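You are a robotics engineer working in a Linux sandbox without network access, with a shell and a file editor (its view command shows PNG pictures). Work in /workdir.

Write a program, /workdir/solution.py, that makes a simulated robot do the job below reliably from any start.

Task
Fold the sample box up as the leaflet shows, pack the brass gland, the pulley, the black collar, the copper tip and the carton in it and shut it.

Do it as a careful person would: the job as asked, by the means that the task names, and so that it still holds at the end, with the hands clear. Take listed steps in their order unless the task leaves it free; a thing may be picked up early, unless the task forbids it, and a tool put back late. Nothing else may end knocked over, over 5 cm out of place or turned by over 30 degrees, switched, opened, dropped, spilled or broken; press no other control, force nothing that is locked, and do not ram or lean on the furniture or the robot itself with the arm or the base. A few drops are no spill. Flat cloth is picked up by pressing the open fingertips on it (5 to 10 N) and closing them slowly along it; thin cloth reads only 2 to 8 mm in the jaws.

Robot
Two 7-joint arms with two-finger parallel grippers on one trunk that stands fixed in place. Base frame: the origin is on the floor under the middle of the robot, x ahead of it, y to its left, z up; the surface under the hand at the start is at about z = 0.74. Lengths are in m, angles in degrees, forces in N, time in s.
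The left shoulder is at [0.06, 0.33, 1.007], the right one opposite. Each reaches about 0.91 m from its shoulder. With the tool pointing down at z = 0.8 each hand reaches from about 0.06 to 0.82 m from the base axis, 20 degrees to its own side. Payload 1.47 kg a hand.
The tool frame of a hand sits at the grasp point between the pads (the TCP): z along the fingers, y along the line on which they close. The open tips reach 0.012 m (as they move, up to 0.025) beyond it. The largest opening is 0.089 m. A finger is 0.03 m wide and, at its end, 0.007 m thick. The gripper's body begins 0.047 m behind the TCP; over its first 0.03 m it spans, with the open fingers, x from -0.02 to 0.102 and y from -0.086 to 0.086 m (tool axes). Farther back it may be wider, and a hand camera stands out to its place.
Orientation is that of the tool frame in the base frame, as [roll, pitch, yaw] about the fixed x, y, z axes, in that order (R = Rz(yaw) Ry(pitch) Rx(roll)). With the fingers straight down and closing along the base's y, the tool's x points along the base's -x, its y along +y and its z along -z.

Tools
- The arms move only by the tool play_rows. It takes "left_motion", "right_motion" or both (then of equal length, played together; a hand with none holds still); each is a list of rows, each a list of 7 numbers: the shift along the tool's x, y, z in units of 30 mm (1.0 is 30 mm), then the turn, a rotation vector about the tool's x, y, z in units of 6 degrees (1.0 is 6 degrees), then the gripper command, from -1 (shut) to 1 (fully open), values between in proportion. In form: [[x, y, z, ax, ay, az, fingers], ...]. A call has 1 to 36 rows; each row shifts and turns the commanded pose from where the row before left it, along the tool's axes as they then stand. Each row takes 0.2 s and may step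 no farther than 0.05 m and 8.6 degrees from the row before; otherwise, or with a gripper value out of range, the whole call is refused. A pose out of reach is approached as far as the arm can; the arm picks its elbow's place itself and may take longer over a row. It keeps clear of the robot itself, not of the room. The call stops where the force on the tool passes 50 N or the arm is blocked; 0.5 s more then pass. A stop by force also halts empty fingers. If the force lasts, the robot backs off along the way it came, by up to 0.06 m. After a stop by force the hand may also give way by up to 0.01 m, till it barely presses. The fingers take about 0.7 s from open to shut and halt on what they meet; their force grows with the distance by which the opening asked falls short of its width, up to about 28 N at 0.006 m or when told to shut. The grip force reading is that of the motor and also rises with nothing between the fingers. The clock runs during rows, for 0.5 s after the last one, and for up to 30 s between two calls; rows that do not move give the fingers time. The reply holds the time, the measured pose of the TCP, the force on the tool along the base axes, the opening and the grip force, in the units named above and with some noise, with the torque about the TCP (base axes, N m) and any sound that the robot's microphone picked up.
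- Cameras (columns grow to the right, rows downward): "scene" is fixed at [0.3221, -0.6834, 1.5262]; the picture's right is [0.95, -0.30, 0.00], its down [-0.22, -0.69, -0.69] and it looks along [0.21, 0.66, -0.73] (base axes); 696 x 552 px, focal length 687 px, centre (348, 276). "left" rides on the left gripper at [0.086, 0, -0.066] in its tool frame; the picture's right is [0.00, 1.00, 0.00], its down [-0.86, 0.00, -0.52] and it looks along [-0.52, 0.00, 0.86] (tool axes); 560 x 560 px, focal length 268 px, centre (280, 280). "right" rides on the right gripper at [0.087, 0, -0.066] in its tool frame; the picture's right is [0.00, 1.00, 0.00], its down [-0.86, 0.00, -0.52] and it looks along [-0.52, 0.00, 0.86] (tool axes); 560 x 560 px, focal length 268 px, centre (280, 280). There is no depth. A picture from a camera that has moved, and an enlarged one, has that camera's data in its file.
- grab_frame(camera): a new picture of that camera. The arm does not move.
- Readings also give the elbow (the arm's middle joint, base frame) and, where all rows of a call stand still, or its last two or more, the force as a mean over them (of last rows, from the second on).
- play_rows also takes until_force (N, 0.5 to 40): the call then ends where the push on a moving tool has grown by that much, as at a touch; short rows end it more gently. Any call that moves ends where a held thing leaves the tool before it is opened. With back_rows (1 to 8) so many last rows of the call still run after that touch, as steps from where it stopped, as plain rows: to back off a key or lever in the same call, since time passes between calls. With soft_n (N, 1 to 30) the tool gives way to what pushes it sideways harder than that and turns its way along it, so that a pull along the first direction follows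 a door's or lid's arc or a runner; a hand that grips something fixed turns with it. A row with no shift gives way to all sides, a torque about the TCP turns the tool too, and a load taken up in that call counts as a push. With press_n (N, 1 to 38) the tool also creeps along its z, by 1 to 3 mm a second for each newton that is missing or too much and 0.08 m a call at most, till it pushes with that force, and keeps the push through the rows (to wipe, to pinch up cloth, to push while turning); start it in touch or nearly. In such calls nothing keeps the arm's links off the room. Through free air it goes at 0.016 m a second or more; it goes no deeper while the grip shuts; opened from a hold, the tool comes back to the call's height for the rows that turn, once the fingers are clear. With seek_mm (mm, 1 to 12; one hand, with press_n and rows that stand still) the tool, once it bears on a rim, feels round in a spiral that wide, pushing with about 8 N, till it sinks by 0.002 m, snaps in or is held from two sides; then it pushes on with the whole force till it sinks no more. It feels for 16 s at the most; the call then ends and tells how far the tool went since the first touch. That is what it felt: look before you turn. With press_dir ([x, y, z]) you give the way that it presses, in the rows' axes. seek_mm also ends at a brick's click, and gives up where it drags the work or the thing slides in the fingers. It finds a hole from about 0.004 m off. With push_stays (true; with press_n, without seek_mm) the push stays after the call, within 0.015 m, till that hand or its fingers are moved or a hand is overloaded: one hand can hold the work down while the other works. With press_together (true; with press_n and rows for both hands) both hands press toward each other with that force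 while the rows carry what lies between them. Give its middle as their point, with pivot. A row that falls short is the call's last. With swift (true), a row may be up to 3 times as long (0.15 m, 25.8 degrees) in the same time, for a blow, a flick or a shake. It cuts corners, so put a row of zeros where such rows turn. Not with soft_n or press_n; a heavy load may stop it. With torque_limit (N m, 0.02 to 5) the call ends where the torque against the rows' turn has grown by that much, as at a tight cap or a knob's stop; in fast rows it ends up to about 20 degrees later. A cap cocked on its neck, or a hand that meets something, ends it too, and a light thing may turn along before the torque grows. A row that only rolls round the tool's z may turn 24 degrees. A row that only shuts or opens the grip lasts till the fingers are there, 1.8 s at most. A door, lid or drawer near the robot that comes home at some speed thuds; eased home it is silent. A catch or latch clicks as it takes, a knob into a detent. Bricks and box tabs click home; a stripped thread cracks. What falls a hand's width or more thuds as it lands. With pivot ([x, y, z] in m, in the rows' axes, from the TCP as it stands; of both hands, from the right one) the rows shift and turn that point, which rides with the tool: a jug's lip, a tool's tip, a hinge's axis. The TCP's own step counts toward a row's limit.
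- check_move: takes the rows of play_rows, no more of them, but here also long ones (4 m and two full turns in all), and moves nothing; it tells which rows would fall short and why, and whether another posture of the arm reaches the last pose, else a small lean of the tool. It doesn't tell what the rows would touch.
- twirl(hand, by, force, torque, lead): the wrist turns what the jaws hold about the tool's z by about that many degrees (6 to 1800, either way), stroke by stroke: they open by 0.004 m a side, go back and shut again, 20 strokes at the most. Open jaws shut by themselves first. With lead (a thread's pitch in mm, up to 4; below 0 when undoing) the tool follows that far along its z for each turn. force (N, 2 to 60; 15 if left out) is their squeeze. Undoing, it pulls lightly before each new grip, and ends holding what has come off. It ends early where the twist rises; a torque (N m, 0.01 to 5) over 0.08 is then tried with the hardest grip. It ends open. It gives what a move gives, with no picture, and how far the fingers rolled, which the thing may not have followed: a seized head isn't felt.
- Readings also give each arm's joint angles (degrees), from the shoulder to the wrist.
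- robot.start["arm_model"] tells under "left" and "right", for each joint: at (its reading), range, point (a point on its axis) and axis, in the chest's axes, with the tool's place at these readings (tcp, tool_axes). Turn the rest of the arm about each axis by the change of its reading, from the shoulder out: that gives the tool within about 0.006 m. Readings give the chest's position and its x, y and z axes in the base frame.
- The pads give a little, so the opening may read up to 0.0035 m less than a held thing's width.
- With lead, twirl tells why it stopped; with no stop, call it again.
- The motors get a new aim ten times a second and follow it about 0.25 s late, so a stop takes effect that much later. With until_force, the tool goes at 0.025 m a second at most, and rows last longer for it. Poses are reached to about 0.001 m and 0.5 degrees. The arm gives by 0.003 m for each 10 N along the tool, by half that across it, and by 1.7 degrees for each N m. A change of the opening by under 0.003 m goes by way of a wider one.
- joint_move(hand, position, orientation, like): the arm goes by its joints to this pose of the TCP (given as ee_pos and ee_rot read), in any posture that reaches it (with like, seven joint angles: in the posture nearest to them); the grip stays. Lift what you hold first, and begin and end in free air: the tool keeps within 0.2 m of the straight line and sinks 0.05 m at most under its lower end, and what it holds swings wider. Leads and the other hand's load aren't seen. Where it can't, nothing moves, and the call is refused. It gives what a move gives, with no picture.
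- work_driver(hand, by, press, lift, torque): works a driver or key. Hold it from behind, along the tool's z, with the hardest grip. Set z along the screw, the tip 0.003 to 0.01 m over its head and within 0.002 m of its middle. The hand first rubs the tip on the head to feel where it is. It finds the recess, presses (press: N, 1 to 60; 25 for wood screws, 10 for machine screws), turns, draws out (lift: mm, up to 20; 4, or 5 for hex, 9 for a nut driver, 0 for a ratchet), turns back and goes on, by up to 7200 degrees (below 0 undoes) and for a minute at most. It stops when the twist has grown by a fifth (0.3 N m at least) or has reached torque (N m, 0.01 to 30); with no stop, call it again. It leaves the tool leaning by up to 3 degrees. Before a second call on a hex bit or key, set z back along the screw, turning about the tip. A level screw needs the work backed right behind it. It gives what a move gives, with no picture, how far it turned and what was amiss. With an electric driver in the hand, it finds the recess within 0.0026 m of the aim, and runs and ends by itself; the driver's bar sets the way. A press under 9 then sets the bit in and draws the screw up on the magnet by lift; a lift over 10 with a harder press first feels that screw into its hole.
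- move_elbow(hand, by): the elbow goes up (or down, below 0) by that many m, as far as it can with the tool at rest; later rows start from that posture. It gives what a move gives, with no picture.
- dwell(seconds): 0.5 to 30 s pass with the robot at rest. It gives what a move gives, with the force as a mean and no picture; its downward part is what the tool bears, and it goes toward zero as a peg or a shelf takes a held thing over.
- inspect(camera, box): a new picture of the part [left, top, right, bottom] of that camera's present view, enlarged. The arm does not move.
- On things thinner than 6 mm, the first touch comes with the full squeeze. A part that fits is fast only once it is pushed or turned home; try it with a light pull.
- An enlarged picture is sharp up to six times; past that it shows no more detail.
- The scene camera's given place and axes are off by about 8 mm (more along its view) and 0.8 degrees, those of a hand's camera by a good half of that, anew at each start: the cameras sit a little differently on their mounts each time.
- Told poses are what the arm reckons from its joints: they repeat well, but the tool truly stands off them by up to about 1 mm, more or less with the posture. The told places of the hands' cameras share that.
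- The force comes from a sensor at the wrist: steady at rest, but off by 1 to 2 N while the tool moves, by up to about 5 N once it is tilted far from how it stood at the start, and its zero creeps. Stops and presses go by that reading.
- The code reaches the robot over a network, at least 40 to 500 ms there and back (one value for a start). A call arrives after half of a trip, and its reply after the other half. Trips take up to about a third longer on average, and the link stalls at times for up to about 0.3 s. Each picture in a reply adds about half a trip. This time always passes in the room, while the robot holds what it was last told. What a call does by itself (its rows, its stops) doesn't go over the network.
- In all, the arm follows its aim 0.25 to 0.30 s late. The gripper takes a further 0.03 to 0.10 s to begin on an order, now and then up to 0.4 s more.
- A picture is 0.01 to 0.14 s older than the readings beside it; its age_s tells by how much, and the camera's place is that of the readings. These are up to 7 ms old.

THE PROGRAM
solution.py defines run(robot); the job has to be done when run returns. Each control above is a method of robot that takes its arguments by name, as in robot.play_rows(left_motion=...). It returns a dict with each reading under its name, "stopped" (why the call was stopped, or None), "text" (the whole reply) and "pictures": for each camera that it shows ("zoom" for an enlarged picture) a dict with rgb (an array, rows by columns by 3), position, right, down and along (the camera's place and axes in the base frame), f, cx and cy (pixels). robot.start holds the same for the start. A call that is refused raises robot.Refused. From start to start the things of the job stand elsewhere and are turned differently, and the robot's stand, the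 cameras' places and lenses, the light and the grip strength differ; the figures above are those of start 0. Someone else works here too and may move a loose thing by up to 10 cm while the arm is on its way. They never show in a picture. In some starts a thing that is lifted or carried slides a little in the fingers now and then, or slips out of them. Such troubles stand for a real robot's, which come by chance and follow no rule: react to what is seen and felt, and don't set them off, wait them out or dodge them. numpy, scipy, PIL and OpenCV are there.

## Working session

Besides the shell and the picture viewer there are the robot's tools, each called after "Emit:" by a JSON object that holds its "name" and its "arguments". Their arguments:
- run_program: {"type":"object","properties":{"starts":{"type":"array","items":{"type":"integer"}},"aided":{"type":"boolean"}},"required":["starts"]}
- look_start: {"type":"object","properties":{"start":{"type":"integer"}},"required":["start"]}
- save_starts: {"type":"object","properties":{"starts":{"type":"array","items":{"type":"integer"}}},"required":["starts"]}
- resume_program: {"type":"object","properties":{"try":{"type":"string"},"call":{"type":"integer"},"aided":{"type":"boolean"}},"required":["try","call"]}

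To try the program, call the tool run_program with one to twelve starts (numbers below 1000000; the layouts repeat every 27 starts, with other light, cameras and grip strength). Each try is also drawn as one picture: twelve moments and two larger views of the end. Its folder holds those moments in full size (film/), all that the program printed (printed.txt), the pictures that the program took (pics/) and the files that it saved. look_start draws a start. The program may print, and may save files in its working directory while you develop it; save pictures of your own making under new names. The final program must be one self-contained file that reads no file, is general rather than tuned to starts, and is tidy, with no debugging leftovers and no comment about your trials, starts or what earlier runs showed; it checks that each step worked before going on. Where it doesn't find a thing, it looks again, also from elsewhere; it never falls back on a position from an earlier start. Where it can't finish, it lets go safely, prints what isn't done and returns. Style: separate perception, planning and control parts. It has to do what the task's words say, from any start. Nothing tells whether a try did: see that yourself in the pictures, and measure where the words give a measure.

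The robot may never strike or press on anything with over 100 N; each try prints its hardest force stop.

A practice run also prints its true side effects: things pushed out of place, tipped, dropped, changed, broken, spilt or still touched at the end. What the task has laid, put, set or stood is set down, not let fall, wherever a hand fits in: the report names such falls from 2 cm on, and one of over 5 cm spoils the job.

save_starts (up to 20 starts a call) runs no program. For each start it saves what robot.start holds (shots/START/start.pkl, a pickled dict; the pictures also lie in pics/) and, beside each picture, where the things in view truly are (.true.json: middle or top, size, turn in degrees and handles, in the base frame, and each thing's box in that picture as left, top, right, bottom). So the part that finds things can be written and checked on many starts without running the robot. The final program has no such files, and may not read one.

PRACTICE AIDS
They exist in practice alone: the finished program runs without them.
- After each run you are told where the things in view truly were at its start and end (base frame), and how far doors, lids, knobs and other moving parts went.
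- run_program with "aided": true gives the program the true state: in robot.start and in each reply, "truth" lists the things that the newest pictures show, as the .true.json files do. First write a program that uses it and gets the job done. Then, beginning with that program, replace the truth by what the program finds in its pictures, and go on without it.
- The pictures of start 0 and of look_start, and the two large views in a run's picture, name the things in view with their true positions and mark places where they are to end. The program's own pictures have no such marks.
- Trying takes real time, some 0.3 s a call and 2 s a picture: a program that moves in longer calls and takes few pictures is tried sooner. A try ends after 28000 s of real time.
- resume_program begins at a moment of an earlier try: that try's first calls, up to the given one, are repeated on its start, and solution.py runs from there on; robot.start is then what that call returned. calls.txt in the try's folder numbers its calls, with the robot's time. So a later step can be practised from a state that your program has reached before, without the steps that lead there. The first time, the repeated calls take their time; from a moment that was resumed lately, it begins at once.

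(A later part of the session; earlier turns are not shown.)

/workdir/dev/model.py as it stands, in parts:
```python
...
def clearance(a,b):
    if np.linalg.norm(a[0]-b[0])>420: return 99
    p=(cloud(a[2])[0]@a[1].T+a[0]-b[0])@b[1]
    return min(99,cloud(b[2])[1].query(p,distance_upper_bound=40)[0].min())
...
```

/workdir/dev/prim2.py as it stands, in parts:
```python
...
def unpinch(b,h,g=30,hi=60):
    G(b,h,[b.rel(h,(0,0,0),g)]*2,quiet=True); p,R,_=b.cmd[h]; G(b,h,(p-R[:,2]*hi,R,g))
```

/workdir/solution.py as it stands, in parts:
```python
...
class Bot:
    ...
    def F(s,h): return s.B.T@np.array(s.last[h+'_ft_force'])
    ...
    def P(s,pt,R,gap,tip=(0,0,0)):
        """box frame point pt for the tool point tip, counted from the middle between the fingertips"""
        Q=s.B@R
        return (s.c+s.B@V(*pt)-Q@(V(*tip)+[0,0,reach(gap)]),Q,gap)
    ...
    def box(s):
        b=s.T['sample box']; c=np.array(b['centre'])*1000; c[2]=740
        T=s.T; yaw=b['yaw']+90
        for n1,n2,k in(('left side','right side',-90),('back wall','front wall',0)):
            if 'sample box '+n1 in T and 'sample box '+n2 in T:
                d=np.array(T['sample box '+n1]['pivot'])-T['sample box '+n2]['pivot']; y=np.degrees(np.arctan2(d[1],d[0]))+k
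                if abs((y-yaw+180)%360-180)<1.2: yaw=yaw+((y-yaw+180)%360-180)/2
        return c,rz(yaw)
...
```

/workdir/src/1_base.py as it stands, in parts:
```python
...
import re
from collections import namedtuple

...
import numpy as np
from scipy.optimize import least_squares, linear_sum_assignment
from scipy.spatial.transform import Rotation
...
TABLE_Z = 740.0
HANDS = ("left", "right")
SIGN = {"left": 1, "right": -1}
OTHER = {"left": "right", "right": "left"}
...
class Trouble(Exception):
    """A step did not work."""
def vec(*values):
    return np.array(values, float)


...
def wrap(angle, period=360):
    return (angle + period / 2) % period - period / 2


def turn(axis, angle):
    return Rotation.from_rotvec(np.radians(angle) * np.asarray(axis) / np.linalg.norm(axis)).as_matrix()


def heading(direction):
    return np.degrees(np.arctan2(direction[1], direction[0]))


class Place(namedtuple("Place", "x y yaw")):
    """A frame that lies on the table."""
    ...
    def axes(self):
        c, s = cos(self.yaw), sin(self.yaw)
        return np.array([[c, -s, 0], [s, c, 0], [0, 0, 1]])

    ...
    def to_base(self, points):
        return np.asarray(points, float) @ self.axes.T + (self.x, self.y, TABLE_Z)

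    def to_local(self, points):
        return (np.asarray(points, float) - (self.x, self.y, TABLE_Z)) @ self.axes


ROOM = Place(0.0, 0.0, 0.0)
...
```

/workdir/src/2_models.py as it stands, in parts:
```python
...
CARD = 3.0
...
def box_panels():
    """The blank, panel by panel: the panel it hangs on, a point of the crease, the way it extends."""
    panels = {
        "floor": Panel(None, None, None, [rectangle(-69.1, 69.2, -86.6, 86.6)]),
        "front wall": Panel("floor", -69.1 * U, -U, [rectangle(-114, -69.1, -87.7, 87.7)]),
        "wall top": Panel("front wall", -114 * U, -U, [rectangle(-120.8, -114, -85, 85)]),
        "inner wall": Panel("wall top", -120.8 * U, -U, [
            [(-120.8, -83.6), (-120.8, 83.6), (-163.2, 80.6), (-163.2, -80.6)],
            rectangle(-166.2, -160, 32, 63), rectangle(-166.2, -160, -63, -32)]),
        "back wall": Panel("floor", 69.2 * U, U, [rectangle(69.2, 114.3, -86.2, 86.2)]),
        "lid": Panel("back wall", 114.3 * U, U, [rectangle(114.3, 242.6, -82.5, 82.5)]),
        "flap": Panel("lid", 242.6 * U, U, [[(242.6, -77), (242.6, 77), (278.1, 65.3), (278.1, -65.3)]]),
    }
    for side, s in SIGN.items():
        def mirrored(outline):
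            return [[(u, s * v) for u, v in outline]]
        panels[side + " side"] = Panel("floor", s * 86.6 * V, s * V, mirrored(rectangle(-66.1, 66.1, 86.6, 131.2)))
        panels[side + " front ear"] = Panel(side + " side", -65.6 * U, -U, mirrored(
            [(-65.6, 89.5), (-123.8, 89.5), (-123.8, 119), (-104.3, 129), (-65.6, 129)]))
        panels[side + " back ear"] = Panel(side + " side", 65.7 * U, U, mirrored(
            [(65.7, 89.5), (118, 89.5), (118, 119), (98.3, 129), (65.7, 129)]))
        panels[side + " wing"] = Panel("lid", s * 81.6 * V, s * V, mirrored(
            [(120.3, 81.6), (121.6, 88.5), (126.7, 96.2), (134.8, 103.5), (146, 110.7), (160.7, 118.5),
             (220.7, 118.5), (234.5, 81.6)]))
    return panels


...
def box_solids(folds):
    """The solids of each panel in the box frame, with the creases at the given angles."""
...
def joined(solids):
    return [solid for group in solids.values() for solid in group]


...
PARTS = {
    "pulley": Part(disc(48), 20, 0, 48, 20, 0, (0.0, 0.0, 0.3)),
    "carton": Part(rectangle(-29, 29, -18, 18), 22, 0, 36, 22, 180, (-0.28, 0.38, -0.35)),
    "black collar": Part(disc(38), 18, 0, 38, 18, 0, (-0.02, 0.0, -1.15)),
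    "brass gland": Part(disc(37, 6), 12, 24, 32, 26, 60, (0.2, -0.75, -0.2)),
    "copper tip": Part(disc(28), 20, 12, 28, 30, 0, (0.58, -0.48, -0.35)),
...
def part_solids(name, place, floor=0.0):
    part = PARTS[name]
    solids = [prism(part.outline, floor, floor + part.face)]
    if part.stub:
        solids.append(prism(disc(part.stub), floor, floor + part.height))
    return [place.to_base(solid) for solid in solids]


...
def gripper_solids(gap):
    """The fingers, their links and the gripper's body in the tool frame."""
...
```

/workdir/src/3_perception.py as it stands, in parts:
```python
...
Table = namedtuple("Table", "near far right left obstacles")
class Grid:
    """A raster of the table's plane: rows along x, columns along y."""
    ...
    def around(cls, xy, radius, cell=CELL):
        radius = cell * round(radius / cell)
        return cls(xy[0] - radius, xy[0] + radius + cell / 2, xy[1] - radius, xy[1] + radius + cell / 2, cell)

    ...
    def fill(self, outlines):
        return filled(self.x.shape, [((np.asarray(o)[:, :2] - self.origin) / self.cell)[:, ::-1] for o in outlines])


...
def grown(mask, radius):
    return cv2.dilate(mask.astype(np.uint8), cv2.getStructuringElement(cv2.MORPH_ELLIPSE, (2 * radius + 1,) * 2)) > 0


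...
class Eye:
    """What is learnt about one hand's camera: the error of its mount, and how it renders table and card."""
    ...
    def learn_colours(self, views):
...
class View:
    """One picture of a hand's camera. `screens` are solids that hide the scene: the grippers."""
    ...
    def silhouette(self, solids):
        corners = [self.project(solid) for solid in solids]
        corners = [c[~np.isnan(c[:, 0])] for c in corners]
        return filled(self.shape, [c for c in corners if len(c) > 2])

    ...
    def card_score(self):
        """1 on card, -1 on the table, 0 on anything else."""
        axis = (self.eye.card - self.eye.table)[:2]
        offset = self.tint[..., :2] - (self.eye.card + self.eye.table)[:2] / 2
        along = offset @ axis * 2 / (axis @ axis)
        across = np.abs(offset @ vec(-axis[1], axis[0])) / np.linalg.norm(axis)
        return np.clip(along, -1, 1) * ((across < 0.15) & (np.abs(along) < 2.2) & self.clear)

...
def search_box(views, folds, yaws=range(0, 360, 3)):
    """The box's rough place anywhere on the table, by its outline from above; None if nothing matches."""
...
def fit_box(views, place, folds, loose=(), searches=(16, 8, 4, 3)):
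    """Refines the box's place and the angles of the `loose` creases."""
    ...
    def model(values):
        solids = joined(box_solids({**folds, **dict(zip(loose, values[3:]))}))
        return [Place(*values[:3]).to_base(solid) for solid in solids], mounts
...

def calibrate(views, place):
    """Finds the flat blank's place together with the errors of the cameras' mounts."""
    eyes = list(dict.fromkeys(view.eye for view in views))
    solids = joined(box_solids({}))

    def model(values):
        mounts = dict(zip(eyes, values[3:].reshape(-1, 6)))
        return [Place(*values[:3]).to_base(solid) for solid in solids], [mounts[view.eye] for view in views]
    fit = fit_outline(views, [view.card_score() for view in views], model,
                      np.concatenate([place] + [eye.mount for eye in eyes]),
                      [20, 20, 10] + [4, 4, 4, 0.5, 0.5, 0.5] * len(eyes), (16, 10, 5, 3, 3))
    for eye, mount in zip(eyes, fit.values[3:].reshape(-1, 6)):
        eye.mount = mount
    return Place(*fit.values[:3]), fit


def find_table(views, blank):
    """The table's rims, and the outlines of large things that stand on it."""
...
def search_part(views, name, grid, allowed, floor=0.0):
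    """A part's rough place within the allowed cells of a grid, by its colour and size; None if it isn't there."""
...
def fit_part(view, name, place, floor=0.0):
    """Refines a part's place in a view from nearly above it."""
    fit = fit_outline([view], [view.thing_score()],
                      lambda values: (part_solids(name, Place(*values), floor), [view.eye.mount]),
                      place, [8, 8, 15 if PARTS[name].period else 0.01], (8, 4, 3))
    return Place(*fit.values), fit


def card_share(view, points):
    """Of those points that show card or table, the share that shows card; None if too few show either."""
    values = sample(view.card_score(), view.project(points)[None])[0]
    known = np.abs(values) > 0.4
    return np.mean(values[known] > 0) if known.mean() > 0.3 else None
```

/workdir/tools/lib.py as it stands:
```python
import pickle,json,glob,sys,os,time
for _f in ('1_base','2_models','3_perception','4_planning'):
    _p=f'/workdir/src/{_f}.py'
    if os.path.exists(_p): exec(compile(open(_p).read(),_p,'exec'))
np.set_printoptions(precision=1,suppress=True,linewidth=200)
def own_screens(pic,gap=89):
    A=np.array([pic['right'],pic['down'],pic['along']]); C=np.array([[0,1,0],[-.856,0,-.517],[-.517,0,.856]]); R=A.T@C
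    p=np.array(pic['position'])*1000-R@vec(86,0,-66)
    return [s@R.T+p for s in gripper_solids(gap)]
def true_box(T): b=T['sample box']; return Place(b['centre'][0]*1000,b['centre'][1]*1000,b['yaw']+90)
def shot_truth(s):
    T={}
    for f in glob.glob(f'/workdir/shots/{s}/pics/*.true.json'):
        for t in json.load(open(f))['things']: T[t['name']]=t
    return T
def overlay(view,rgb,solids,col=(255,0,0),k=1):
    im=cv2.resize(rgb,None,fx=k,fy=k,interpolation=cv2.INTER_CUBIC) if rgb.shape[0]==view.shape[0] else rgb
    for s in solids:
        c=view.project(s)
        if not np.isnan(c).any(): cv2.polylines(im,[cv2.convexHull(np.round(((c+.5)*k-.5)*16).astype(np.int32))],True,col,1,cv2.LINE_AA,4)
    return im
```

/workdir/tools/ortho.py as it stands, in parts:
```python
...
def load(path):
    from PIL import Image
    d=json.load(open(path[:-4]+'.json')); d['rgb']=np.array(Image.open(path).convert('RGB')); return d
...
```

```bash
cd /workdir && python3 - <<'E'
import re
p='src/3_perception.py'; s=open(p).read()
s=s.replace('''def calibrate(views, place):
    """Finds the flat blank's place together with the errors of the cameras' mounts."""''','''def measure_fold(views, place, folds, name):
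    """The angle of one crease at which the box covers most card and least table; in doubt, the expected one."""
    scores = [view.card_score() for view in views]

    def merit(angle):
        solids = [place.to_base(solid) for solid in joined(box_solids({**folds, name: angle}))]
        return (sum(score[view.silhouette(solids) > 0].sum() for view, score in zip(views, scores))
                - 2 * abs(angle - folds.get(name, 0)))
    return max(range(0, 109, 4), key=merit)


def calibrate(views, place, doubt):
    """Finds the flat blank's place together with the errors of the cameras' mounts."""''')
s=s.replace("[20, 20, 10] + [4, 4, 4, 0.5, 0.5, 0.5] * len(eyes)","[20, 20, 10] + ([doubt] * 3 + [doubt / 8] * 3) * len(eyes)")
s=s.replace("    return Place(*values[:3]), dict","    return Place(*values[:3]), dict")
s=s[:s.index("def card_share")].rstrip()+"\n\n\n"
open(p,'w').write(s)
p='src/4_planning.py'; s=open(p).read()
s=s.replace('''def lid_push(angle):
    """The far pad behind the lid."""
    back = min(89, angle - np.interp(angle, (30, 90), (0, 9)))
''','''def lid_push(back, angle):
    """The far pad behind the lid."""
''').replace("lid_push(30)","lid_push(30, 30)")
s=s.replace("+ 0.05 * min(reach, 150) + min(reach, 0) -","+ 0.02 * SIGN[grasp.hand] * place.y + min(reach - 20, 0) -")
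open(p,'w').write(s.rstrip()+"\n\n\n")
for p in ('src/1_base.py','src/2_models.py','src/5_control.py'):
    s=open(p).read().replace(", linear_sum_assignment",""); open(p,'w').write(s.rstrip()+"\n\n\n")
E
cat > src/6_job.py <<'E'
# ======================================================================================================
# The job
# ======================================================================================================

TRIES = 4
CARRY_HEIGHT = 58
TRAVEL_HEIGHT = 150


class Scene:
    """What is known of the table, the box and the parts, and the looks that keep it up to date."""

    def __init__(self, arms):
        self.arms = arms
        self.eyes = {hand: Eye() for hand in HANDS}
        self.table = self.box = None
        self.folds, self.parts = {}, {}
        self.springy = set()

    def view(self, hand):
        screens = [solid @ pose.axes.T + pose.tcp
                   for pose in map(self.arms.measured, HANDS) for solid in gripper_solids(pose.gap)]
        return View(self.arms.picture(hand), self.eyes[hand], screens)

    def views_from(self, frame, pose_of):
        self.arms.travel(frame, **{hand: [pose_of(hand)] for hand in HANDS})
        return [self.view(hand) for hand in HANDS]

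    def overview(self, aside=0):
        """Six views from high above the table."""
        self.arms.travel(ROOM, **{hand: [raised(Hand(self.arms, hand, ROOM).aim, 320)] for hand in HANDS})
        return [view for x, camera in ((550, U), (550, -U), (340, -U)) for view in self.views_from(
            ROOM, lambda hand: Pose(vec(x, (225 + aside) * SIGN[hand], 340), tool_axes(camera), 89))]

    def survey(self, aside):
        views = self.overview(aside)
        for eye in self.eyes.values():
            eye.learn_colours([view for view in views if view.eye is eye])
        rough = search_box(views, {})
        if rough is None:
            raise Trouble("the blank is not seen")
        self.box, fit = calibrate(views, rough, 4)
        self.table = find_table(views, self.box)
        if fit.agreement < 0.5 or self.table is None:
            raise Trouble("the blank and the table are not seen clearly")
        for name in PARTS:
            self.spot(name, views)
        for name in PARTS:
            if name not in self.parts:
                self.search(name)

    def calibrate_closely(self, u):
        views = [view for inward in (True, False)
                 for view in self.views_from(self.box, lambda hand: watch_pose(hand, u, inward))]
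        self.locate_box(views)
        self.box, _ = calibrate(views, self.box, 2)

    def watch(self, u, creases=()):
        """Looks at the box from both sides: where it is, and how far these creases are folded."""
        views = self.views_from(self.box, lambda hand: watch_pose(hand, u))
        self.locate_box(views, creases)
        return views

    def locate_box(self, views, creases=()):
        if not self.fit(views, self.box, creases):
            if not self.fit(views, search_box(views, self.folds), creases):
                views = self.overview()
                if not self.fit(views, search_box(views, self.folds), creases):
                    raise Trouble("the box is not found")

    def fit(self, views, rough, creases):
        if rough is None:
            return False
        place, folds = fit_box(views, rough, self.folds, searches=(16, 8))[0], dict(self.folds)
        for name in creases:
            folds[name] = measure_fold(views, place, folds, name)
        place, angles, fit = fit_box(views, place, folds, sorted(self.springy.union(creases)))
        if fit.agreement > 0.5 and fit.count > 40:
            self.box, self.folds = place._replace(yaw=wrap(place.yaw)), {**folds, **angles}
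            return True
        return False

    def solids(self, without=None):
        """Everything on the table that a hand has to keep clear of."""
        return (standing_solids(self.table) + [self.box.to_base(solid) for solid in joined(box_solids(self.folds))]
                + [solid for name, place in self.parts.items() if name != without
                   for solid in part_solids(name, place, self.floor(place))])

    def floor(self, place):
        """The height of what a part at this place stands on."""
        point = self.box.to_local(place.to_base(np.zeros(3)))
        flat = [solid for solid in joined(box_solids(self.folds)) if solid[:, 2].max() < 2 * CARD]
        return CARD if clearance(point, flat) <= 0 else 0.0

    def spot(self, name, views, near=None):
        """Finds a part in these views, anywhere on the table or near a place."""
        table = self.table
        grid = Grid.around(near.xy, 150) if near else Grid(table.near, table.far, table.right, table.left)
        allowed = ~grown(grid.fill(table.obstacles), 3) & (grid.x > table.near - 5)
        place = search_part(views, name, grid, allowed)
        if place is None:
            return False
        view = min(views, key=lambda view: np.linalg.norm(view.position[:2] - place.xy))
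        fitted, fit = fit_part(view, name, place, self.floor(place))
        self.parts[name] = fitted if fit.count > 8 and fit.agreement > 0.3 else place
        return True

    def search(self, name):
        """Looks for a part all over the table."""
        if not any(self.spot(name, self.overview(aside)) for aside in (0, 150, -60)):
            raise Trouble(f"the {name} is not found")


class Job:
    def __init__(self, robot):
        self.arms = Arms(robot)
        self.scene = Scene(self.arms)
        self.stations = self.station = None

    def steps(self):
        """The leaflet's steps in its order; the lid's wings and flap are creased while it still lies flat."""
        steps = [("find the blank and the parts", self.survey), ("make room to fold", self.make_room)]
        steps += [(f"fold the {hand} side up", partial(self.fold_side, hand)) for hand in HANDS]
        steps += [(f"fold the {hand} ears in", partial(self.fold_ears, hand)) for hand in HANDS[::-1]]
        steps += [("fold and lock the front wall", self.fold_front), ("pull the box nearer", partial(self.drag_to, 1))]
        steps += [(f"crease the {hand} wing", partial(self.fold_wing, hand)) for hand in HANDS]
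        steps += [("crease the flap", self.fold_flap), ("raise the back wall", self.raise_back),
                  ("set the box ready for packing", partial(self.drag_to, 2))]
        steps += [(f"pack the {name}", partial(self.pack, name)) for name in SLOTS]
        return steps + [("shut the lid", self.shut_lid)]

    def carry_out(self, title, step):
        """Runs a step until its own checks pass. Tells whether they did."""
        for _ in range(TRIES):
            try:
                step()
                return True
            except Trouble as trouble:
                print(f"{title}: {trouble}")
                self.recover()
        return False

    def recover(self):
        """Lets go, takes the hands clear and looks at the box again."""
        try:
            self.let_go()
            if self.station:
                self.watch(*self.scene.springy)
        except Trouble as trouble:
            print(f"while taking the hands clear: {trouble}")

    def let_go(self):
        for hand in self.hands(ROOM):
            if self.arms.carrying and hand.aim.gap == 0 and hand.pose.gap > 20:
                hand.feel((3 - tip_of(hand.aim)[2]) * W, 3)
                self.arms.carrying = None
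            if hand.aim.gap == 0 and hand.pose.gap > 1.5:
                hand.grip(hand.pose.gap + 14)
            hand.rise(TRAVEL_HEIGHT)
        self.arms.carrying = None

    def leave(self):
        self.let_go()
        self.spread()
        self.arms.travel(ROOM, **{hand: [rest_pose(hand)] for hand in HANDS})

    def hands(self, frame=None, first="left"):
        return [Hand(self.arms, name, frame or self.scene.box) for name in (first, OTHER[first])]

    def spread(self):
        """Lifts the hands and moves them apart, so that they can turn."""
        paths = {}
        for hand in self.hands(self.scene.box if self.station else ROOM):
            s, above = SIGN[hand.name], raised(hand.aim, max(tip_of(hand.aim)[2], 135))
            paths[hand.name] = [above, shifted(above, s * V * max(130 - s * above.tcp[1], 0))]
        self.arms.travel(hand.frame, **paths)

    def watch(self, *creases):
        self.spread()
        return self.scene.watch(self.station.watch_u, creases)

    def stand_by(self, **poses):
        """Takes each hand beside the box, high up, turned as for the pose it will go to."""
        self.arms.travel(self.scene.box, **{hand: [
            tip_pose((min(pose.tcp[0], 150), 130 * SIGN[hand], 130), pose.axes, pose.gap)]
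            for hand, pose in poses.items()})

    def expect(self, crease, angle, least):
        """Looks whether a crease that was just folded has come to rest near that angle."""
        self.scene.folds[crease] = angle
        self.scene.springy.add(crease)
        self.watch(crease)
        if self.scene.folds[crease] < least:
            raise Trouble(f"the {crease} stands at {self.scene.folds[crease]:.0f} degrees only")

    # --- getting ready ------------------------------------------------------------------------------------

    def survey(self):
        self.scene.survey(0 if self.scene.box is None else 60)
        self.stations = choose_stations(self.scene.table, self.scene.box)

    def make_room(self):
        scene, goal = self.scene, self.stations[0].place
        hand, way = plan_slide(scene.box, goal, scene.table)
        self.clear(work_area(self.stations) + swept_area(way))
        self.slide()
        self.station = self.stations[0]
        self.spread()
        scene.calibrate_closely(self.station.watch_u)
        if np.linalg.norm(scene.box.xy - goal.xy) > 15 or abs(scene.box.yaw) > 4:
            raise Trouble("the blank has not come to its place")

    def clear(self, area):
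        """Puts aside the parts that stand in the area, and those that only a leaning hand reaches."""
        scene = self.scene
        while True:
            grasps = {name: self.plan_grasp(name) for name, place in scene.parts.items()}
            due = [name for name, grasp in grasps.items() if grasp.lean or clearance(
                np.vstack(part_solids(name, scene.parts[name])), area) < 0]
            if not due:
                return
            name = max(due, key=lambda name: clearance(
                gripper_points(placed(ROOM, grasps[name].pose)), scene.solids(name)))
            self.park(name, area)

    def slide(self):
        """Slides the flat blank under the open fingertips."""
        scene = self.scene
        name, _ = plan_slide(scene.box, self.stations[0].place, scene.table)
        hand = self.work_alone(name)
        hand.travel(placed(scene.box, Pose(vec(0, 0, 220 - TABLE_Z), tool_axes(U), 80)))
        scene.locate_box([scene.view(name)])
        _, way = plan_slide(scene.box, self.stations[0].place, scene.table)
        camera = bearing((way[-1].yaw - way[0].yaw) / 2 + heading(way[0].xy - shoulder(name)[:2]) - way[-1].yaw)
        poses = [hand.local(placed(place, tip_pose((0, 0, CARD), tool_axes(camera), 80))) for place in way]
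        hand.travel(raised(poses[0], 80), raised(poses[0], 36))
        if not hand.feel(-38 * W, 3) or tip_of(hand.pose)[2] > CARD + 3:
            raise Trouble("the fingertips do not find the blank")
        hand.press(-W, 10)
        hand.press(-W, 10, [shifted(pose, (hand.aim.tcp - pose.tcp)[2] * W) for pose in poses], stride=15)
        hand.move(shifted(hand.aim, 8 * W))
        hand.rise(80)
        scene.box = way[-1]._replace(yaw=0.0)

    def drag_to(self, stage):
        """Moves the box by its front wall."""
        goal = self.stations[stage].place
        if np.linalg.norm(self.scene.box.xy - goal.xy) > 8 or abs(self.scene.box.yaw) > 3:
            grip, hand = double_wall_grip(0, 20), self.hands()[1]
            self.arms.travel(self.scene.box, left=[shifted(watch_pose("left", 0), 150 * V)])
            hand.pinch(grip, 40, 3 * CARD)
            self.scene.box, hand = goal, Hand(self.arms, "right", goal)
            hand.move(grip, stride=20)
            hand.unpinch(40)
        self.station = self.stations[stage]
        self.watch()
        if np.linalg.norm(self.scene.box.xy - goal.xy) > 12:
            raise Trouble("the box has not come to its place")

    # --- folding ------------------------------------------------------------------------------------------

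    def fold_panel(self, name, crease, camera, holding, limit, force):
        """One hand holds the card down, the other folds a panel over."""
        pusher, holder = self.hands(first=name.split()[0] if name != "flap" else "left")
        self.stand_by(**{pusher.name: edge_pose(crease, camera), holder.name: holding})
        pusher.travel(raised(edge_pose(crease, camera), 110))
        holder.hold_down(holding, 28)
        angle = self.scene.folds.setdefault(name, 0)
        self.scene.springy.add(name)
        pusher.fold_over(crease, camera, max(angle, 0), limit, force)
        holder.rise(80)

    def fold_side(self, hand):
        self.fold_panel(f"{hand} side", SIDE[hand], U, holder_pose(OTHER[hand], 0), 138, 20)
        self.expect(f"{hand} side", 80, 68)

    def fold_ears(self, side):
        hand, holder = self.hands(first=side)
        holding, folds = holder_pose(holder.name, 0), self.scene.folds
        self.stand_by(**{side: holding._replace(gap=48), holder.name: holding})
        holder.hold_down(holding, 25)
        for end, ear in ((-1, f"{side} front ear"), (1, f"{side} back ear")):
            if folds.get(ear, 0) < 85:
                sweep, pinch, release = ear_poses(side, end, folds[f"{side} side"])
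                hand.travel(raised(sweep[0], 80), sweep[0])
                hand.move(*sweep[1:], pinch)
                hand.shut_on(2 * CARD)
                hand.move(release[0], *release)
                folds[ear] = 90
        holder.rise(80)
        self.watch()

    def fold_front(self):
        holder, hand = self.hands()
        folds = self.scene.folds
        self.stand_by(left=front_holder_pose(), right=edge_pose(INNER_WALL, -V))
        hand.travel(raised(edge_pose(INNER_WALL, -V), 110))
        holder.hold_down(front_holder_pose(), 35)
        self.scene.springy |= {"front wall", "inner wall"}
        folds.setdefault("inner wall", 0)
        if folds.setdefault("front wall", 0) < 25:
            self.raise_front(hand, max(folds["inner wall"], 0))
        way = roll_over_poses()
        hand.travel(raised(way[0], 100), way[0])
        hand.move(*way[1:], stride=6)
        hand.move(double_wall_grip(-15, 19), stride=6)
        hand.shut_on(3 * CARD)
        self.lock_front(holder, hand)
        folds.update({"front wall": 90, "wall top": 88, "inner wall": 92, "left side": 90, "right side": 90})
        self.scene.springy -= {"inner wall", "left side", "right side"}
        self.expect("front wall", 90, 80)
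        self.scene.springy.clear()
        folds["front wall"] = 90

    def raise_front(self, hand, bend):
        """Creases the inner wall and then, gripping it, the front wall."""
        if bend < 15:
            hand.lift_edge(INNER_WALL, -V, bend)
        else:
            hand.travel(raised(shifted(inner_wall_push(24, 60), -14 * U), 80))
        hand.move(shifted(inner_wall_push(24, 60), -8 * U))
        hand.move(*[inner_wall_push(angle, 60 if angle < 60 else 50) for angle in range(24, 81, 8)])
        hand.move(*[inner_wall_grip(6, 78, gap) for gap in (40, 28, 16, 6, 0)])
        hand.shut_on(CARD)
        arc = [(6, 78), (20, 72), (40, 60), (60, 48), (76, 39), (90, 30)]
        hand.move(*[inner_wall_grip(*angles) for angles in arc + [(70, 34), (46, 38)]], stride=6)
        hand.unpinch(30, 40)
        self.scene.folds.update({"front wall": 42, "inner wall": 38})

    def lock_front(self, presser, hand):
        """While one hand pinches the double wall, the other presses on its top until the tabs click home."""
        presser.rise(80)
        frame = self.scene.box
        self.scene.box = Place(*frame.to_base((tip_of(hand.pose)[0] - DOUBLE_WALL_U) * U)[:2], frame.yaw)
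        presser, hand = self.hands()
        presser.travel(raised(latch_pose(), 80), latch_pose())
        self.arms.clicks = 0
        for gap in (10, 9.6, 10.4, 9.2, 10, 11):
            presser.press(-W, 35, push_stays=True)
            hand.grip(0)
            hand.move(*[hand.aim._replace(gap=gap)] * 4)
            if self.arms.clicks >= 2:
                break
        presser.rise(90)
        hand.unpinch()

    def fold_wing(self, hand):
        self.fold_panel(f"{hand} wing", WING[hand], U, holder_pose(OTHER[hand], 190), 140, 25)
        self.expect(f"{hand} wing", 91, 82)

    def fold_flap(self):
        """The flap is creased less than the wings: its spring against the front wall will hold the lid shut."""
        self.fold_panel("flap", FLAP, V, flap_holder_pose(), 118, 0)
        self.expect("flap", 57, 40)

    def raise_back(self):
        hand, holder = self.hands()
        holding = side_grip(holder.name, -10, 18, 0)
        self.stand_by(**{hand.name: wing_grip(hand.name, 0), holder.name: holding})
        holder.pinch(holding, 40, CARD)
        hand.pinch(wing_grip(hand.name, 0), 40, CARD)
        hand.move(*[wing_grip(hand.name, angle) for angle in [*range(5, 96, 5), *range(90, 39, -10)]])
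        hand.unpinch()
        holder.unpinch()
        self.station = self.station._replace(watch_u=0)
        self.expect("back wall", 31, 20)

    # --- moving the parts ---------------------------------------------------------------------------------

    def work_alone(self, name):
        """Gives this hand the table: the other one goes to its rest."""
        hand, other = self.hands(ROOM, name)
        if np.linalg.norm(other.aim.tcp - rest_pose(other.name).tcp) > 10:
            other.travel(raised(other.aim, max(tip_of(other.aim)[2], TRAVEL_HEIGHT)), rest_pose(other.name))
        hand.rise(TRAVEL_HEIGHT)
        return hand

    def plan_grasp(self, name):
        place = self.scene.parts[name]
        return plan_grasp(name, place, self.scene.floor(place), self.scene.solids(name))

    def pick(self, name):
        """Looks at a part from just above until it is where it was thought to be, and lifts it."""
        scene, part = self.scene, PARTS[name]
        for _ in range(TRIES):
            grasp, believed = self.plan_grasp(name), scene.parts[name]
            hand, pose = self.work_alone(grasp.hand), grasp.pose._replace(gap=grasp.opening)
            hand.travel(raised(pose, TRAVEL_HEIGHT), raised(pose, 75))
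            if not scene.spot(name, [scene.view(hand.name)], believed):
                scene.search(name)
            found = scene.parts[name]
            roll = wrap(found.yaw - believed.yaw, part.period) if part.period else 0
            if np.linalg.norm(found.xy - believed.xy) < 6 and abs(roll) < 10:
                break
        else:
            raise Trouble(f"the {name} is not seen steadily")
        pose = Pose(pose.tcp + (*(found.xy - believed.xy), 0), turn(W, roll) @ pose.axes, pose.gap)
        hand.move(raised(pose, 55))
        if hand.move(pose, until_force=4) and hand.pose.tcp[2] > pose.tcp[2] + 3:
            raise Trouble(f"the fingers touch something beside the {name}")
        if not part.width - 5 < hand.grip(0) < part.width + 7:
            raise Trouble(f"the {name} is not in the fingers")
        self.arms.carrying = name
        hand.move(shifted(hand.aim, (CARRY_HEIGHT - scene.floor(found)) * W), stride=20)
        return hand, shifted(pose, -scene.floor(found) * W, 0)

    def put_down(self, hand, name, way, pose):
        """Carries the part along a way and lowers it till it stands."""
        try:
            hand.travel(*[raised(p, CARRY_HEIGHT + GRIP_HEIGHT[name])._replace(gap=0) for p in way + [pose]])
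            if hand.pose.gap < PARTS[name].width - 5:
                raise Slipped(f"the {name} left the fingers")
            height = np.inf
            while hand.move(shifted(pose, -5 * W, 0), until_force=2.5) and hand.pose.tcp[2] < height - 1.5:
                height = hand.pose.tcp[2]
                if height < pose.tcp[2] + 2:
                    break
        finally:
            self.scene.parts[name] = Place(*hand.frame.to_base(tip_of(hand.pose))[:2],
                                           hand.frame.yaw + lean_and_heading(hand.pose.axes)[1])
        if hand.pose.tcp[2] > pose.tcp[2] + 10:
            return False
        self.arms.carrying = None
        hand.grip(hand.pose.gap + 7)
        hand.move(shifted(hand.aim, 30 * W), stride=15)
        hand.rise(100)
        return True

    def set_aside(self, hand, name, pose, area):
        scene = self.scene
        others = [solid for other, place in scene.parts.items() if other != name for solid in part_solids(other, place)]
        spot = parking_spot(hand.name, tip_of(pose)[:2], scene.table, area, others)
        if not self.put_down(hand, name, [], shifted(pose, (*(spot - tip_of(pose)[:2]), 0))):
            raise Trouble(f"something is in the way of the {name}")

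    def park(self, name, area):
        hand, pose = self.pick(name)
        self.set_aside(hand, name, pose, area)

    def pack(self, name):
        scene, slot = self.scene, SLOTS[name]
        hand, _ = self.pick(name)
        hand, pose = Hand(self.arms, hand.name, scene.box), slot_pose(hand.name, name, scene.box)
        u, v, _ = hand.aim.tcp
        way = [] if abs(v) < 90 and u < 90 else [hand.aim._replace(tcp=vec(u, np.sign(v) * max(abs(v), 190), 0)),
                                                 pose._replace(tcp=vec(slot.u, np.sign(v) * 170, 0))]
        if not self.put_down(hand, name, way, pose):
            raise Trouble(f"the {name} does not go down into the box")
        hand.travel(Pose(vec(-60, 0, 125), tool_axes(U), 80))
        if not scene.spot(name, [scene.view(hand.name)], scene.parts[name]):
            raise Trouble(f"the {name} is not seen in the box")
        miss = np.linalg.norm(scene.box.to_local(scene.parts[name].to_base(np.zeros(3)))[:2] - slot[:2])
        if miss > 6:
            raise Trouble(f"the {name} stands {miss:.0f} mm off its place")

    # --- shutting -----------------------------------------------------------------------------------------

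    def shut_lid(self):
        self.watch()
        pusher, holder = self.hands()
        folds = self.scene.folds
        back, start = folds["back wall"], folds["back wall"] + folds.setdefault("lid", 0)
        way = [lid_push(np.interp(angle, (start, start + 69), (back, 89)), angle) for angle in np.arange(start, 137, 5)]
        holding, backstop = side_grip("right", -25, 35, 45), backstop_pose()
        self.stand_by(left=way[0], right=holding)
        holder.pinch(holding, 30, CARD)
        pusher.travel(raised(pusher.aim, 190), raised(shifted(way[0], 22 * U), 190), shifted(way[0], 14 * U))
        self.scene.springy.add("lid")
        pusher.move(*way)
        holder.unpinch(20, 50)
        holder.travel(tip_pose((-40, -170, 90), tool_axes(U, -U, 20), 30), shifted(backstop, (25, -160, 45)),
                      shifted(backstop, (25, 0, 6)))
        holder.move(backstop, stride=10)
        pusher.move(*[lid_push(89, angle) for angle in (142, 148, 155)])
        for angles in ((155, 50, 97), (155, 70, 92), (155, 90, 88), (156, 115, 85), (161, 118, 85), (166.5, 112, 85)):
            pusher.move(*[tuck_pose(*angles)] * 2)
            if np.linalg.norm(pusher.force) > 20:
                raise Trouble("the flap does not go in")
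        pusher.move(*[shifted(pusher.aim, -12 * U, pusher.aim.gap + 24)] * 2)
        for angle in (171, 176, 181):
            pusher.move(*[lid_down_pose(angle)] * 2)
            if np.linalg.norm(pusher.force) > 20:
                raise Trouble("the lid does not go down")
        pusher.move(shifted(pusher.aim, 15 * W), stride=8)
        pusher.rise(135)
        holder.travel(shifted(holder.aim, 25 * U))
        folds.update({"back wall": 88, "flap": 90, "left wing": 90, "right wing": 90})
        self.scene.springy = {"back wall"}
        self.expect("lid", 92, 0)
        if folds is not None and self.scene.folds["back wall"] + self.scene.folds["lid"] < 176:
            raise Trouble("the lid has sprung up again")


def run(robot):
    job = Job(robot)
    left_to_do = job.steps()
    while left_to_do and job.carry_out(*left_to_do[0]):
        left_to_do.pop(0)
    job.leave()
    print("Not done: " + "; ".join(title for title, _ in left_to_do) if left_to_do else "The box is packed and shut.")
E
sed -i 's/^from collections import namedtuple/from collections import namedtuple\nfrom functools import partial/' src/1_base.py
cat > dev/shim.py <<'E'


# ---- dev shim ----
import pickle, os, sys, time, traceback
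np.set_printoptions(precision=1,suppress=True,linewidth=220)
_M={}; exec(open('/workdir/dev/model.py').read(),_M) if False else exec(MODEL_SRC,_M)
_log=open('log.txt','w',buffering=1)
def L(*a): print(*a,file=_log)
_print=print
def print(*a,**k):
    _print(*a,**k)
    if 'file' not in k: _print('PRINT',*a,file=_log)
class Spy:
    def __init__(s,r,n): s.r=r; s.n=n; s.start=r.start; s.Refused=r.Refused; s.T={}; s.job=None; s.ways={}; s.see(r.start); s.shown={}
    def see(s,o):
        if o.get('truth'):
            s.T={k:t for k,t in s.T.items() if k=='sample box'}
            for t in o['truth']: s.T[t['name']]=t
    def true_box(s):
        T=s.T; b=T.get('sample box')
        if not b: return None
        yaw=b['yaw']+90
        for n1,n2,k in(('left side','right side',-90),('back wall','front wall',0)):
            if 'sample box '+n1 in T and 'sample box '+n2 in T:
                d=np.array(T['sample box '+n1]['pivot'])-T['sample box '+n2]['pivot']; y=heading(d)+k
                if abs(wrap(y-yaw))<1.2: yaw=yaw+wrap(y-yaw)/2
        return Place(b['centre'][0]*1000,b['centre'][1]*1000,yaw)
    def state(s):
        tb=s.true_box(); sc=s.job.scene; out=''
        if tb and sc.box:
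            sh=lambda n:''.join(w[0] for w in n[11:].split())
            now={sh(n):round(t['now']) for n,t in s.T.items() if 'now' in t}
            out=' '.join(f'{k}={v}' for k,v in now.items() if abs(v-s.shown.get(k,0))>=2); s.shown.update({k:v for k,v in now.items() if abs(v-s.shown.get(k,0))>=2})
            d=sc.box.to_local(tb.to_base(np.zeros(3))); b=s.T['sample box']
            out+=f" box({d[0]:.0f},{d[1]:.0f};{wrap(tb.yaw-sc.box.yaw):.1f}"+(f" tilt{b['tilt']}" if b['tilt'] else '')+')'
        return out
    def __getattr__(s,name):
        f=getattr(s.r,name)
        def call(**kw):
            s.n+=1; o=f(**kw); s.see(o)
            if name=='play_rows':
                a=s.job.arms; fr=s.job.scene.box if s.job.station else ROOM; hs=[h for h in HANDS if h+'_motion' in kw]
                W_={h:s.ways[h] if h in hs else [a.measured(h)] for h in HANDS}; n=max(map(len,W_.values()))
                cl=min(_M['clearance'](*[W_[h][min(k,len(W_[h])-1)] for h in HANDS]) for k in range(n))
                a.reply=o; parts=[]
                for h in hs:
                    H=Hand(a,h,fr); F=H.force
                    parts.append(f"{h[0].upper()}({','.join('%.0f'%x for x in tip_of(H.pose))})g{H.pose.gap:.1f}"+(f" F({','.join('%.0f'%x for x in F)})" if np.linalg.norm(F)>1.5 else ''))
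                extra=[l[:150] for l in o['text'].split('\n') if not re.match(r'(left|right)(_| joints allow)|chest|time_s|stopped',l)]
                st=o['stopped'] or ''; st='touch' if 'as much' in st else 'LEFT-TOOL' if 'held thing' in st else st[:90]
                held=''
                if a.carrying in s.T:
                    t=s.T[a.carrying]; P=a.measured(hs[0]); held=f"held{(np.array(t['centre'])*1000-tip_of(P))@P.axes} t{t['tilt']}"
                L(s.n,'%.0fs'%o['time_s'],*parts,st,'P%d'%kw['press_n'] if 'press_n' in kw else '',s.state(),held,*extra,f'!!CLEAR {cl:.0f}' if cl<8 else '')
            return o
        return call
def _spy_methods():
    rows=Arms.rows
    def rows2(self,hand,way): self.robot.ways[hand]=way; return rows(self,hand,way)
    Arms.rows=rows2
    fb=Scene.fit
    def fit2(self,views,rough,creases):
        ok=fb(self,views,rough,creases); f=_last['fit']; sp=self.arms.robot
        L('   FIT',ok,f'n{f.count} a{f.agreement:.2f}',vec(*self.box),{k:round(v) for k,v in self.folds.items() if k in self.springy},sp.state()); return ok
    Scene.fit=fit2
    sp_=Scene.spot
    def spot2(self,name,views,near=None):
        ok=sp_(self,name,views,near); sp=self.arms.robot; p=self.parts.get(name); f=_last['fit']; t=sp.T.get(name)
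        L('   SPOT',name,ok,ok and vec(*p),f'n{f.count} a{f.agreement:.2f}',*( ['err',vec(p.x-t['centre'][0]*1000,p.y-t['centre'][1]*1000,wrap(p.yaw-t['yaw'],PARTS[name].period or .001)),'tilt',t['tilt']] if t and ok else [])); return ok
    Scene.spot=spot2
_last={}
_fo=fit_outline
def fit_outline(*a,**k): _last['fit']=_fo(*a,**k); return _last['fit']
_cal=calibrate
def calibrate(views,place,doubt):
    p,f=_cal(views,place,doubt); L('   CAL',vec(*p),f'n{f.count} a{f.agreement:.2f}',np.round(f.values[3:],2).tolist()); return p,f
_spy_methods()
def _dump(job,k):
    sc=job.scene; a=job.arms
    plain=lambda x:{n:tuple(v) for n,v in x.items()}
    st=dict(k=k,n=a.robot.n,aim=plain(a.aim),zero=a.force_zero,eyes={h:vars(e) for h,e in sc.eyes.items()},table=sc.table and tuple(sc.table),box=sc.box and tuple(sc.box),folds=sc.folds,parts=plain(sc.parts),springy=sc.springy,
        stations=job.stations and [(tuple(s.place),*s[1:]) for s in job.stations],station=job.station and (tuple(job.station.place),*job.station[1:]),
        extra={n:v for n,v in vars(job).items() if n not in('arms','scene','stations','station')})
    pickle.dump(st,open(f'state{k}.pkl','wb'))
def _load(job,st):
    sc=job.scene; a=job.arms
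    a.aim={h:Pose(*v) for h,v in st['aim'].items()}; a.force_zero=st['zero']
    for h in HANDS: vars(sc.eyes[h]).update(st['eyes'][h])
    sc.table=st['table'] and Table(*st['table']); sc.box=st['box'] and Place(*st['box']); sc.folds=st['folds']; sc.parts={n:Place(*v) for n,v in st['parts'].items()}; sc.springy=st['springy']
    S=lambda s:Station(Place(*s[0]),*s[1:])
    job.stations=st['stations'] and [S(s) for s in st['stations']]; job.station=st['station'] and S(st['station']); vars(job).update(st['extra'])
def run(robot):
    st=pickle.loads(STATE) if STATE else None
    if 'left_ee_pos' not in robot.start: robot.start=robot.dwell(seconds=0.5); st['n']+=1
    spy=Spy(robot,st['n'] if st else 0); job=spy.job=Job(spy); k0=0
    if st: _load(job,st); k0=st['k']
    if 'experiment' in globals(): return experiment(job)
    steps=job.steps()
    for k in range(k0,min(len(steps),STOP)):
        _dump(job,k); L(f'## {k} {steps[k][0]} (resume at call {spy.n})')
        try: ok=job.carry_out(*steps[k])
        except Exception: L(traceback.format_exc()); raise
        if k==0 and ok: L('   table',vec(*job.scene.table[:4]),'stations',[vec(*s.place) for s in job.stations],'obst',[(o.min(0),o.max(0)) for o in job.scene.table.obstacles])
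        if not ok: print('FAILED at',k,steps[k][0]); break
    else: _dump(job,k+1); L(f'## {k+1} end (resume at call {spy.n})'); print('reached',k+1)
    if STOP>len(steps): job.leave()
E
cat > tools/build.py <<'E'
"""build.py final | build.py [stop=N] [from=RUN:STEP] [tries=N] [x=experiment.py]"""
import sys,glob,pickle,os
os.chdir('/workdir')
src=''.join(open(f).read() for f in sorted(glob.glob('src/*.py')))
if sys.argv[1:]!=['final']:
    o=dict(a.split('=') for a in sys.argv[1:]); state=None
    if 'from' in o:
        r,k=o['from'].split(':'); d=glob.glob(f'runs/{r}*')[0]; state=open(f'{d}/state{k}.pkl','rb').read(); print('resume',os.path.basename(d),'call',pickle.loads(state)['n'])
    src+=f"\nMODEL_SRC={open('dev/model.py').read()!r}\nSTATE={state!r}\nSTOP={o.get('stop',99)}\nTRIES={o.get('tries','TRIES')}\n"+open('dev/shim.py').read()
    if 'x' in o: src+=open(o['x']).read()
open('solution.py','w').write(src); compile(src,'solution.py','exec')
E
sed -i "s/for _f in ('1_base','2_models','3_perception','4_planning')/for _f in ('1_base','2_models','3_perception','4_planning','5_control','6_job')/" tools/lib.py
cat > /tmp/t5.py <<'E'
exec(open('/workdir/tools/lib.py').read())
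for f in sys.argv[1:]:
    S=pickle.load(open(f,'rb')); eyes={h:Eye() for h in HANDS}
    pics=[o['pictures'][o['hand']] for o in S]
    views=[View(p,eyes[o['hand']],own_screens(p)) for o,p in zip(S,pics)]
    for h in HANDS: eyes[h].learn_colours([v for v in views if v.eye is eyes[h]])
    sc=Scene(None); sc.box,fit=calibrate(views,search_box(views,{}),4); sc.table=tab=find_table(views,sc.box)
    for n in PARTS: sc.spot(n,views)
    t=time.time(); st=choose_stations(tab,sc.box); t1=time.time(); h,way=plan_slide(sc.box,st[0].place,tab); t2=time.time()
    print(f[5:17],vec(*sc.box),'near',tab.near,[(o.min(0),o.max(0)) for o in tab.obstacles],[tuple(map(float,s.place[:2])) for s in st],'%.1f %.1f'%(t1-t,t2-t1)); print('  ',h,len(way),[vec(*p) for p in way[::max(1,len(way)//4)]])
    area=work_area(st)+swept_area(way)
    for n,p in sc.parts.items():
        t=time.time(); g=plan_grasp(n,p,0,sc.solids(n)); c=clearance(np.vstack(part_solids(n,p)),area)
        spot=parking_spot(g.hand,p.xy,tab,area,[s for m,q in sc.parts.items() if m!=n for s in part_solids(m,q)]) if c<0 or g.lean else None
        print('  ',n,vec(*p),g.hand,g.opening,g.lean,'cam %.0f'%lean_and_heading(g.pose.axes)[1],'room %.0f'%clearance(gripper_points(placed(ROOM,g.pose._replace(gap=g.opening))),sc.solids(n)),'area %.0f'%c,spot,'%.1fs'%(time.time()-t))
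        if spot is not None: sc.parts[n]=Place(*spot,p.yaw)
E
python3 /tmp/t5.py runs/044_start17/survey.pkl runs/045_start{11,19,6}/survey.pkl 2>&1 | cut -c1-230
```

```text
044_start17/ [555.3 114.8 174.9] near 384.0 [(array([ 748., -512.]), array([1024.,   -4.]))] [(564.0, 50.0), (414.0, 60.0), (459.0, 80.0)] 0.3 0.7
   left 20 [array([555.3, 114.8, 174.9]), array([558.7,  76. , 128.3]), array([504.8,  67.4,  70. ]), array([469.2, 108.7,  11.7])]
   pulley [519.8 297.5  -0. ] left 72 0 cam 60 room 16 area -77 [434. 390.] 0.1s
   carton [645.4 -42.2  15. ] left 60 0 cam -165 room 7 area -100 [654. 370.] 0.0s
   black collar [786. 330.   0.] left 62 6 cam 0 room 54 area 83 [634. 470.] 0.1s
   brass gland [533.1 377.6   2.8] left 56 0 cam 3 room 55 area 10 None 0.0s
   copper tip [ 528.9 -155.7    0. ] right 52 0 cam 15 room 70 area 7 None 0.1s
045_start11/ [502.1  21.9 349.3] near 280.0 [(array([ 736., -480.]), array([924., -96.]))] [(460.0, 20.0), (370.0, 20.0), (370.0, 20.0)] 0.3 0.1
   left 3 [array([502.1,  21.9, 349.3]), array([480.8,  21. , 354.7]), array([460.,  20., 360.])]
   pulley [590.1 440.6   0. ] left 72 0 cam 15 room 63 area 212 None 0.1s
   carton [ 559.2 -274.3   36.1] right 60 0 cam 36 room 64 area 78 None 0.0s
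   black collar [607.1 278.8  -0. ] left 62 0 cam -0 room 41 area 55 None 0.1s
   brass gland [526.4 219.2  -3.1] left 56 0 cam -3 room 24 area -2 [510. 254.] 0.0s
   copper tip [ 417.6 -263.4    0. ] right 52 0 cam 15 room 59 area 84 None 0.1s
045_start19/ [413.5 -76.6  35.3] near 232.0 [(array([ 604., -720.]), array([ 876., -264.]))] [(440.0, 0.0), (370.0, 0.0), (370.0, 0.0)] 0.3 0.2
   right 4 [array([413.5, -76.6,  35.3]), array([420.1, -51.8,  23.5]), array([428.9, -26.2,  11.8]), array([440.,  -0.,   0.])]
   pulley [263.3  81.8   0. ] left 72 0 cam -45 room 49 area -62 [282. 286.] 0.1s
   carton [ 403.1 -324.3   38.1] right 60 0 cam 38 room 31 area 51 None 0.0s
   black collar [328.6 202.8  -0. ] left 62 0 cam -30 room 43 area -1 [372. 236.] 0.1s
   brass gland [545.2 274.8  38. ] left 56 0 cam -22 room 60 area 71 None 0.0s
   copper tip [ 501.3 -362.6    0. ] right 52 0 cam 0 room 37 area 140 None 0.1s
045_start6/s [575.5  95.1 334.2] near 380.0 [(array([ 764., -500.]), array([1024.,   -4.]))] [(560.0, 60.0), (420.0, 70.0), (455.0, 80.0)] 0.3 0.2
   left 4 [array([575.5,  95.1, 334.2]), array([569.1,  83.7, 342.8]), array([563.9,  72. , 351.4]), array([560.,  60., 360.])]
   pulley [667.6 411.5  -0. ] left 72 0 cam 15 room 30 area 142 None 0.1s
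   carton [ 529.6 -197.   166.4] right 60 0 cam -14 room 48 area 48 None 0.0s
   black collar [511.8 447.7   0. ] left 62 0 cam 15 room 51 area 173 None 0.1s
   brass gland [593.1 478.7  25.6] left 56 0 cam 26 room 21 area 209 None 0.0s
   copper tip [ 617.6 -110.7    0. ] right 52 0 cam 15 room 12 area -28 [ 640. -182.] 0.1s
```

```bash
cd /workdir
python3 tools/build.py tries=1 && cat > tools/log.sh <<'E'
d=$(ls -d /workdir/runs/${1}*|tail -1); sed -n "/^## ${2:-0} /,/^## ${3:-99} /p" $d/log.txt | cut -c1-${4:-170}
E
```

```text
(no output)
```

Emit:
{"name": "run_program", "arguments": {"starts": [11], "aided": true}}

```text
start 11: the program ran to its end; ended at 90 s after 49 calls; force stops 0; side effects: none; picture: runs/046_start11/film.png
truly, at the start (base frame, m): sample box middle [0.503, 0.021, 0.741], turned -101.0 degrees; brass gland middle [0.526, 0.219, 0.753], turned -54.0 degrees; sample box inside top [0.505, 0.021, 0.743], turned -101.0 degrees; pulley middle [0.592, 0.441, 0.75], turned -177.0 degrees; black collar middle [0.609, 0.279, 0.749], turned 46.0 degrees; copper tip middle [0.416, -0.266, 0.755], turned 46.0 degrees; carton middle [0.558, -0.275, 0.751], turned 36.0 degrees; sample box right side middle [0.483, -0.086, 0.741], turned to 0.0 degrees (shut 90.0, open 0.0); sample box right front ear middle [0.39, -0.069, 0.741], turned to -0.0 degrees (shut 90.0, open 0.0); sample box right back ear middle [0.572, -0.103, 0.741], turned to 0.0 degrees (shut 90.0, open 0.0); sample box left front ear middle [0.43, 0.146, 0.741], turned to -0.0 degrees (shut 90.0, open 0.0); sample box left side middle [0.523, 0.128, 0.741], turned to 0.0 degrees (shut 90.0, open 0.0); sample box front wall middle [0.413, 0.038,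 0.741], turned to -0.0 degrees (shut 90.0, open 0.0); sample box wall top middle [0.387, 0.043, 0.741], turned to -0.0 degrees (shut 90.0, open 0.0); sample box inner wall middle [0.362, 0.047, 0.741], turned to 0.0 degrees (shut 90.0, open 0.0); sample box back wall middle [0.593, 0.004, 0.741], turned to -0.0 degrees (shut 90.0, open 0.0)
truly, at the end (base frame, m): sample box middle [0.475, 0.022, 0.742], turned -96.0 degrees; brass gland middle [0.515, 0.254, 0.753], turned -62.0 degrees; sample box inside top [0.476, 0.022, 0.743], turned -96.0 degrees; pulley middle [0.592, 0.441, 0.75], turned -177.0 degrees; black collar middle [0.609, 0.279, 0.749], turned 46.0 degrees; copper tip middle [0.416, -0.266, 0.755], turned 46.0 degrees; carton middle [0.558, -0.275, 0.751], turned 36.0 degrees; sample box left front ear middle [0.393, 0.141, 0.742], turned to 0.0 degrees (shut 90.0, open 0.0); sample box left side middle [0.487, 0.131, 0.742], turned to 0.3 degrees (shut 90.0, open 0.0); sample box right front ear middle [0.369, -0.076, 0.742], turned to 0.0 degrees (shut 90.0, open 0.0); sample box right side middle [0.463, -0.086, 0.742], turned to 0.2 degrees (shut 90.0, open 0.0); sample box inner wall middle [0.333, 0.038, 0.742], turned to -0.0 degrees (shut 90.0, open 0.0); sample box wall top middle [0.358, 0.035, 0.742], turned to -0.0 degrees (shut 90.0, open 0.0); sample box front wall middle [0.384, 0.032, 0.742], turned to 0.0 degrees (shut 90.0, open 0.0); sample box left back ear middle [0.577, 0.12, 0.742], turned to 0.2 degrees (shut 90.0, open 0.0); sample box right back ear middle [0.553, -0.096, 0.742], turned to 0.2 degrees (shut 90.0, open 0.0)
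truly, parts that move: sample box right side turns from 90 (shut) to 0 (open) degrees: 0 at the start, 0 to 0.2 on the way, 0.2 at the end; sample box right front ear turns from 90 (shut) to 0 (open) degrees: -0 at the start, -0 to -0 on the way, 0 at the end; sample box right back ear turns from 90 (shut) to 0 (open) degrees: 0 at the start, 0 to 0.2 on the way, 0.2 at the end; sample box left front ear turns from 90 (shut) to 0 (open) degrees: -0 at the start, -0 to -0 on the way, 0 at the end; sample box left side turns from 90 (shut) to 0 (open) degrees: 0 at the start, 0 to 0.3 on the way, 0.3 at the end; sample box front wall turns from 90 (shut) to 0 (open) degrees: -0 at the start, -0 to -0 on the way, 0 at the end; sample box wall top turns from 90 (shut) to 0 (open) degrees: -0 at the start, -0 to -0 on the way, -0 at the end; sample box inner wall turns from 90 (shut) to 0 (open) degrees: 0 at the start, 0 to 0 on the way, -0 at the end
make room to fold: the blank has not come to its place
FAILED at 1 make room to fold
```

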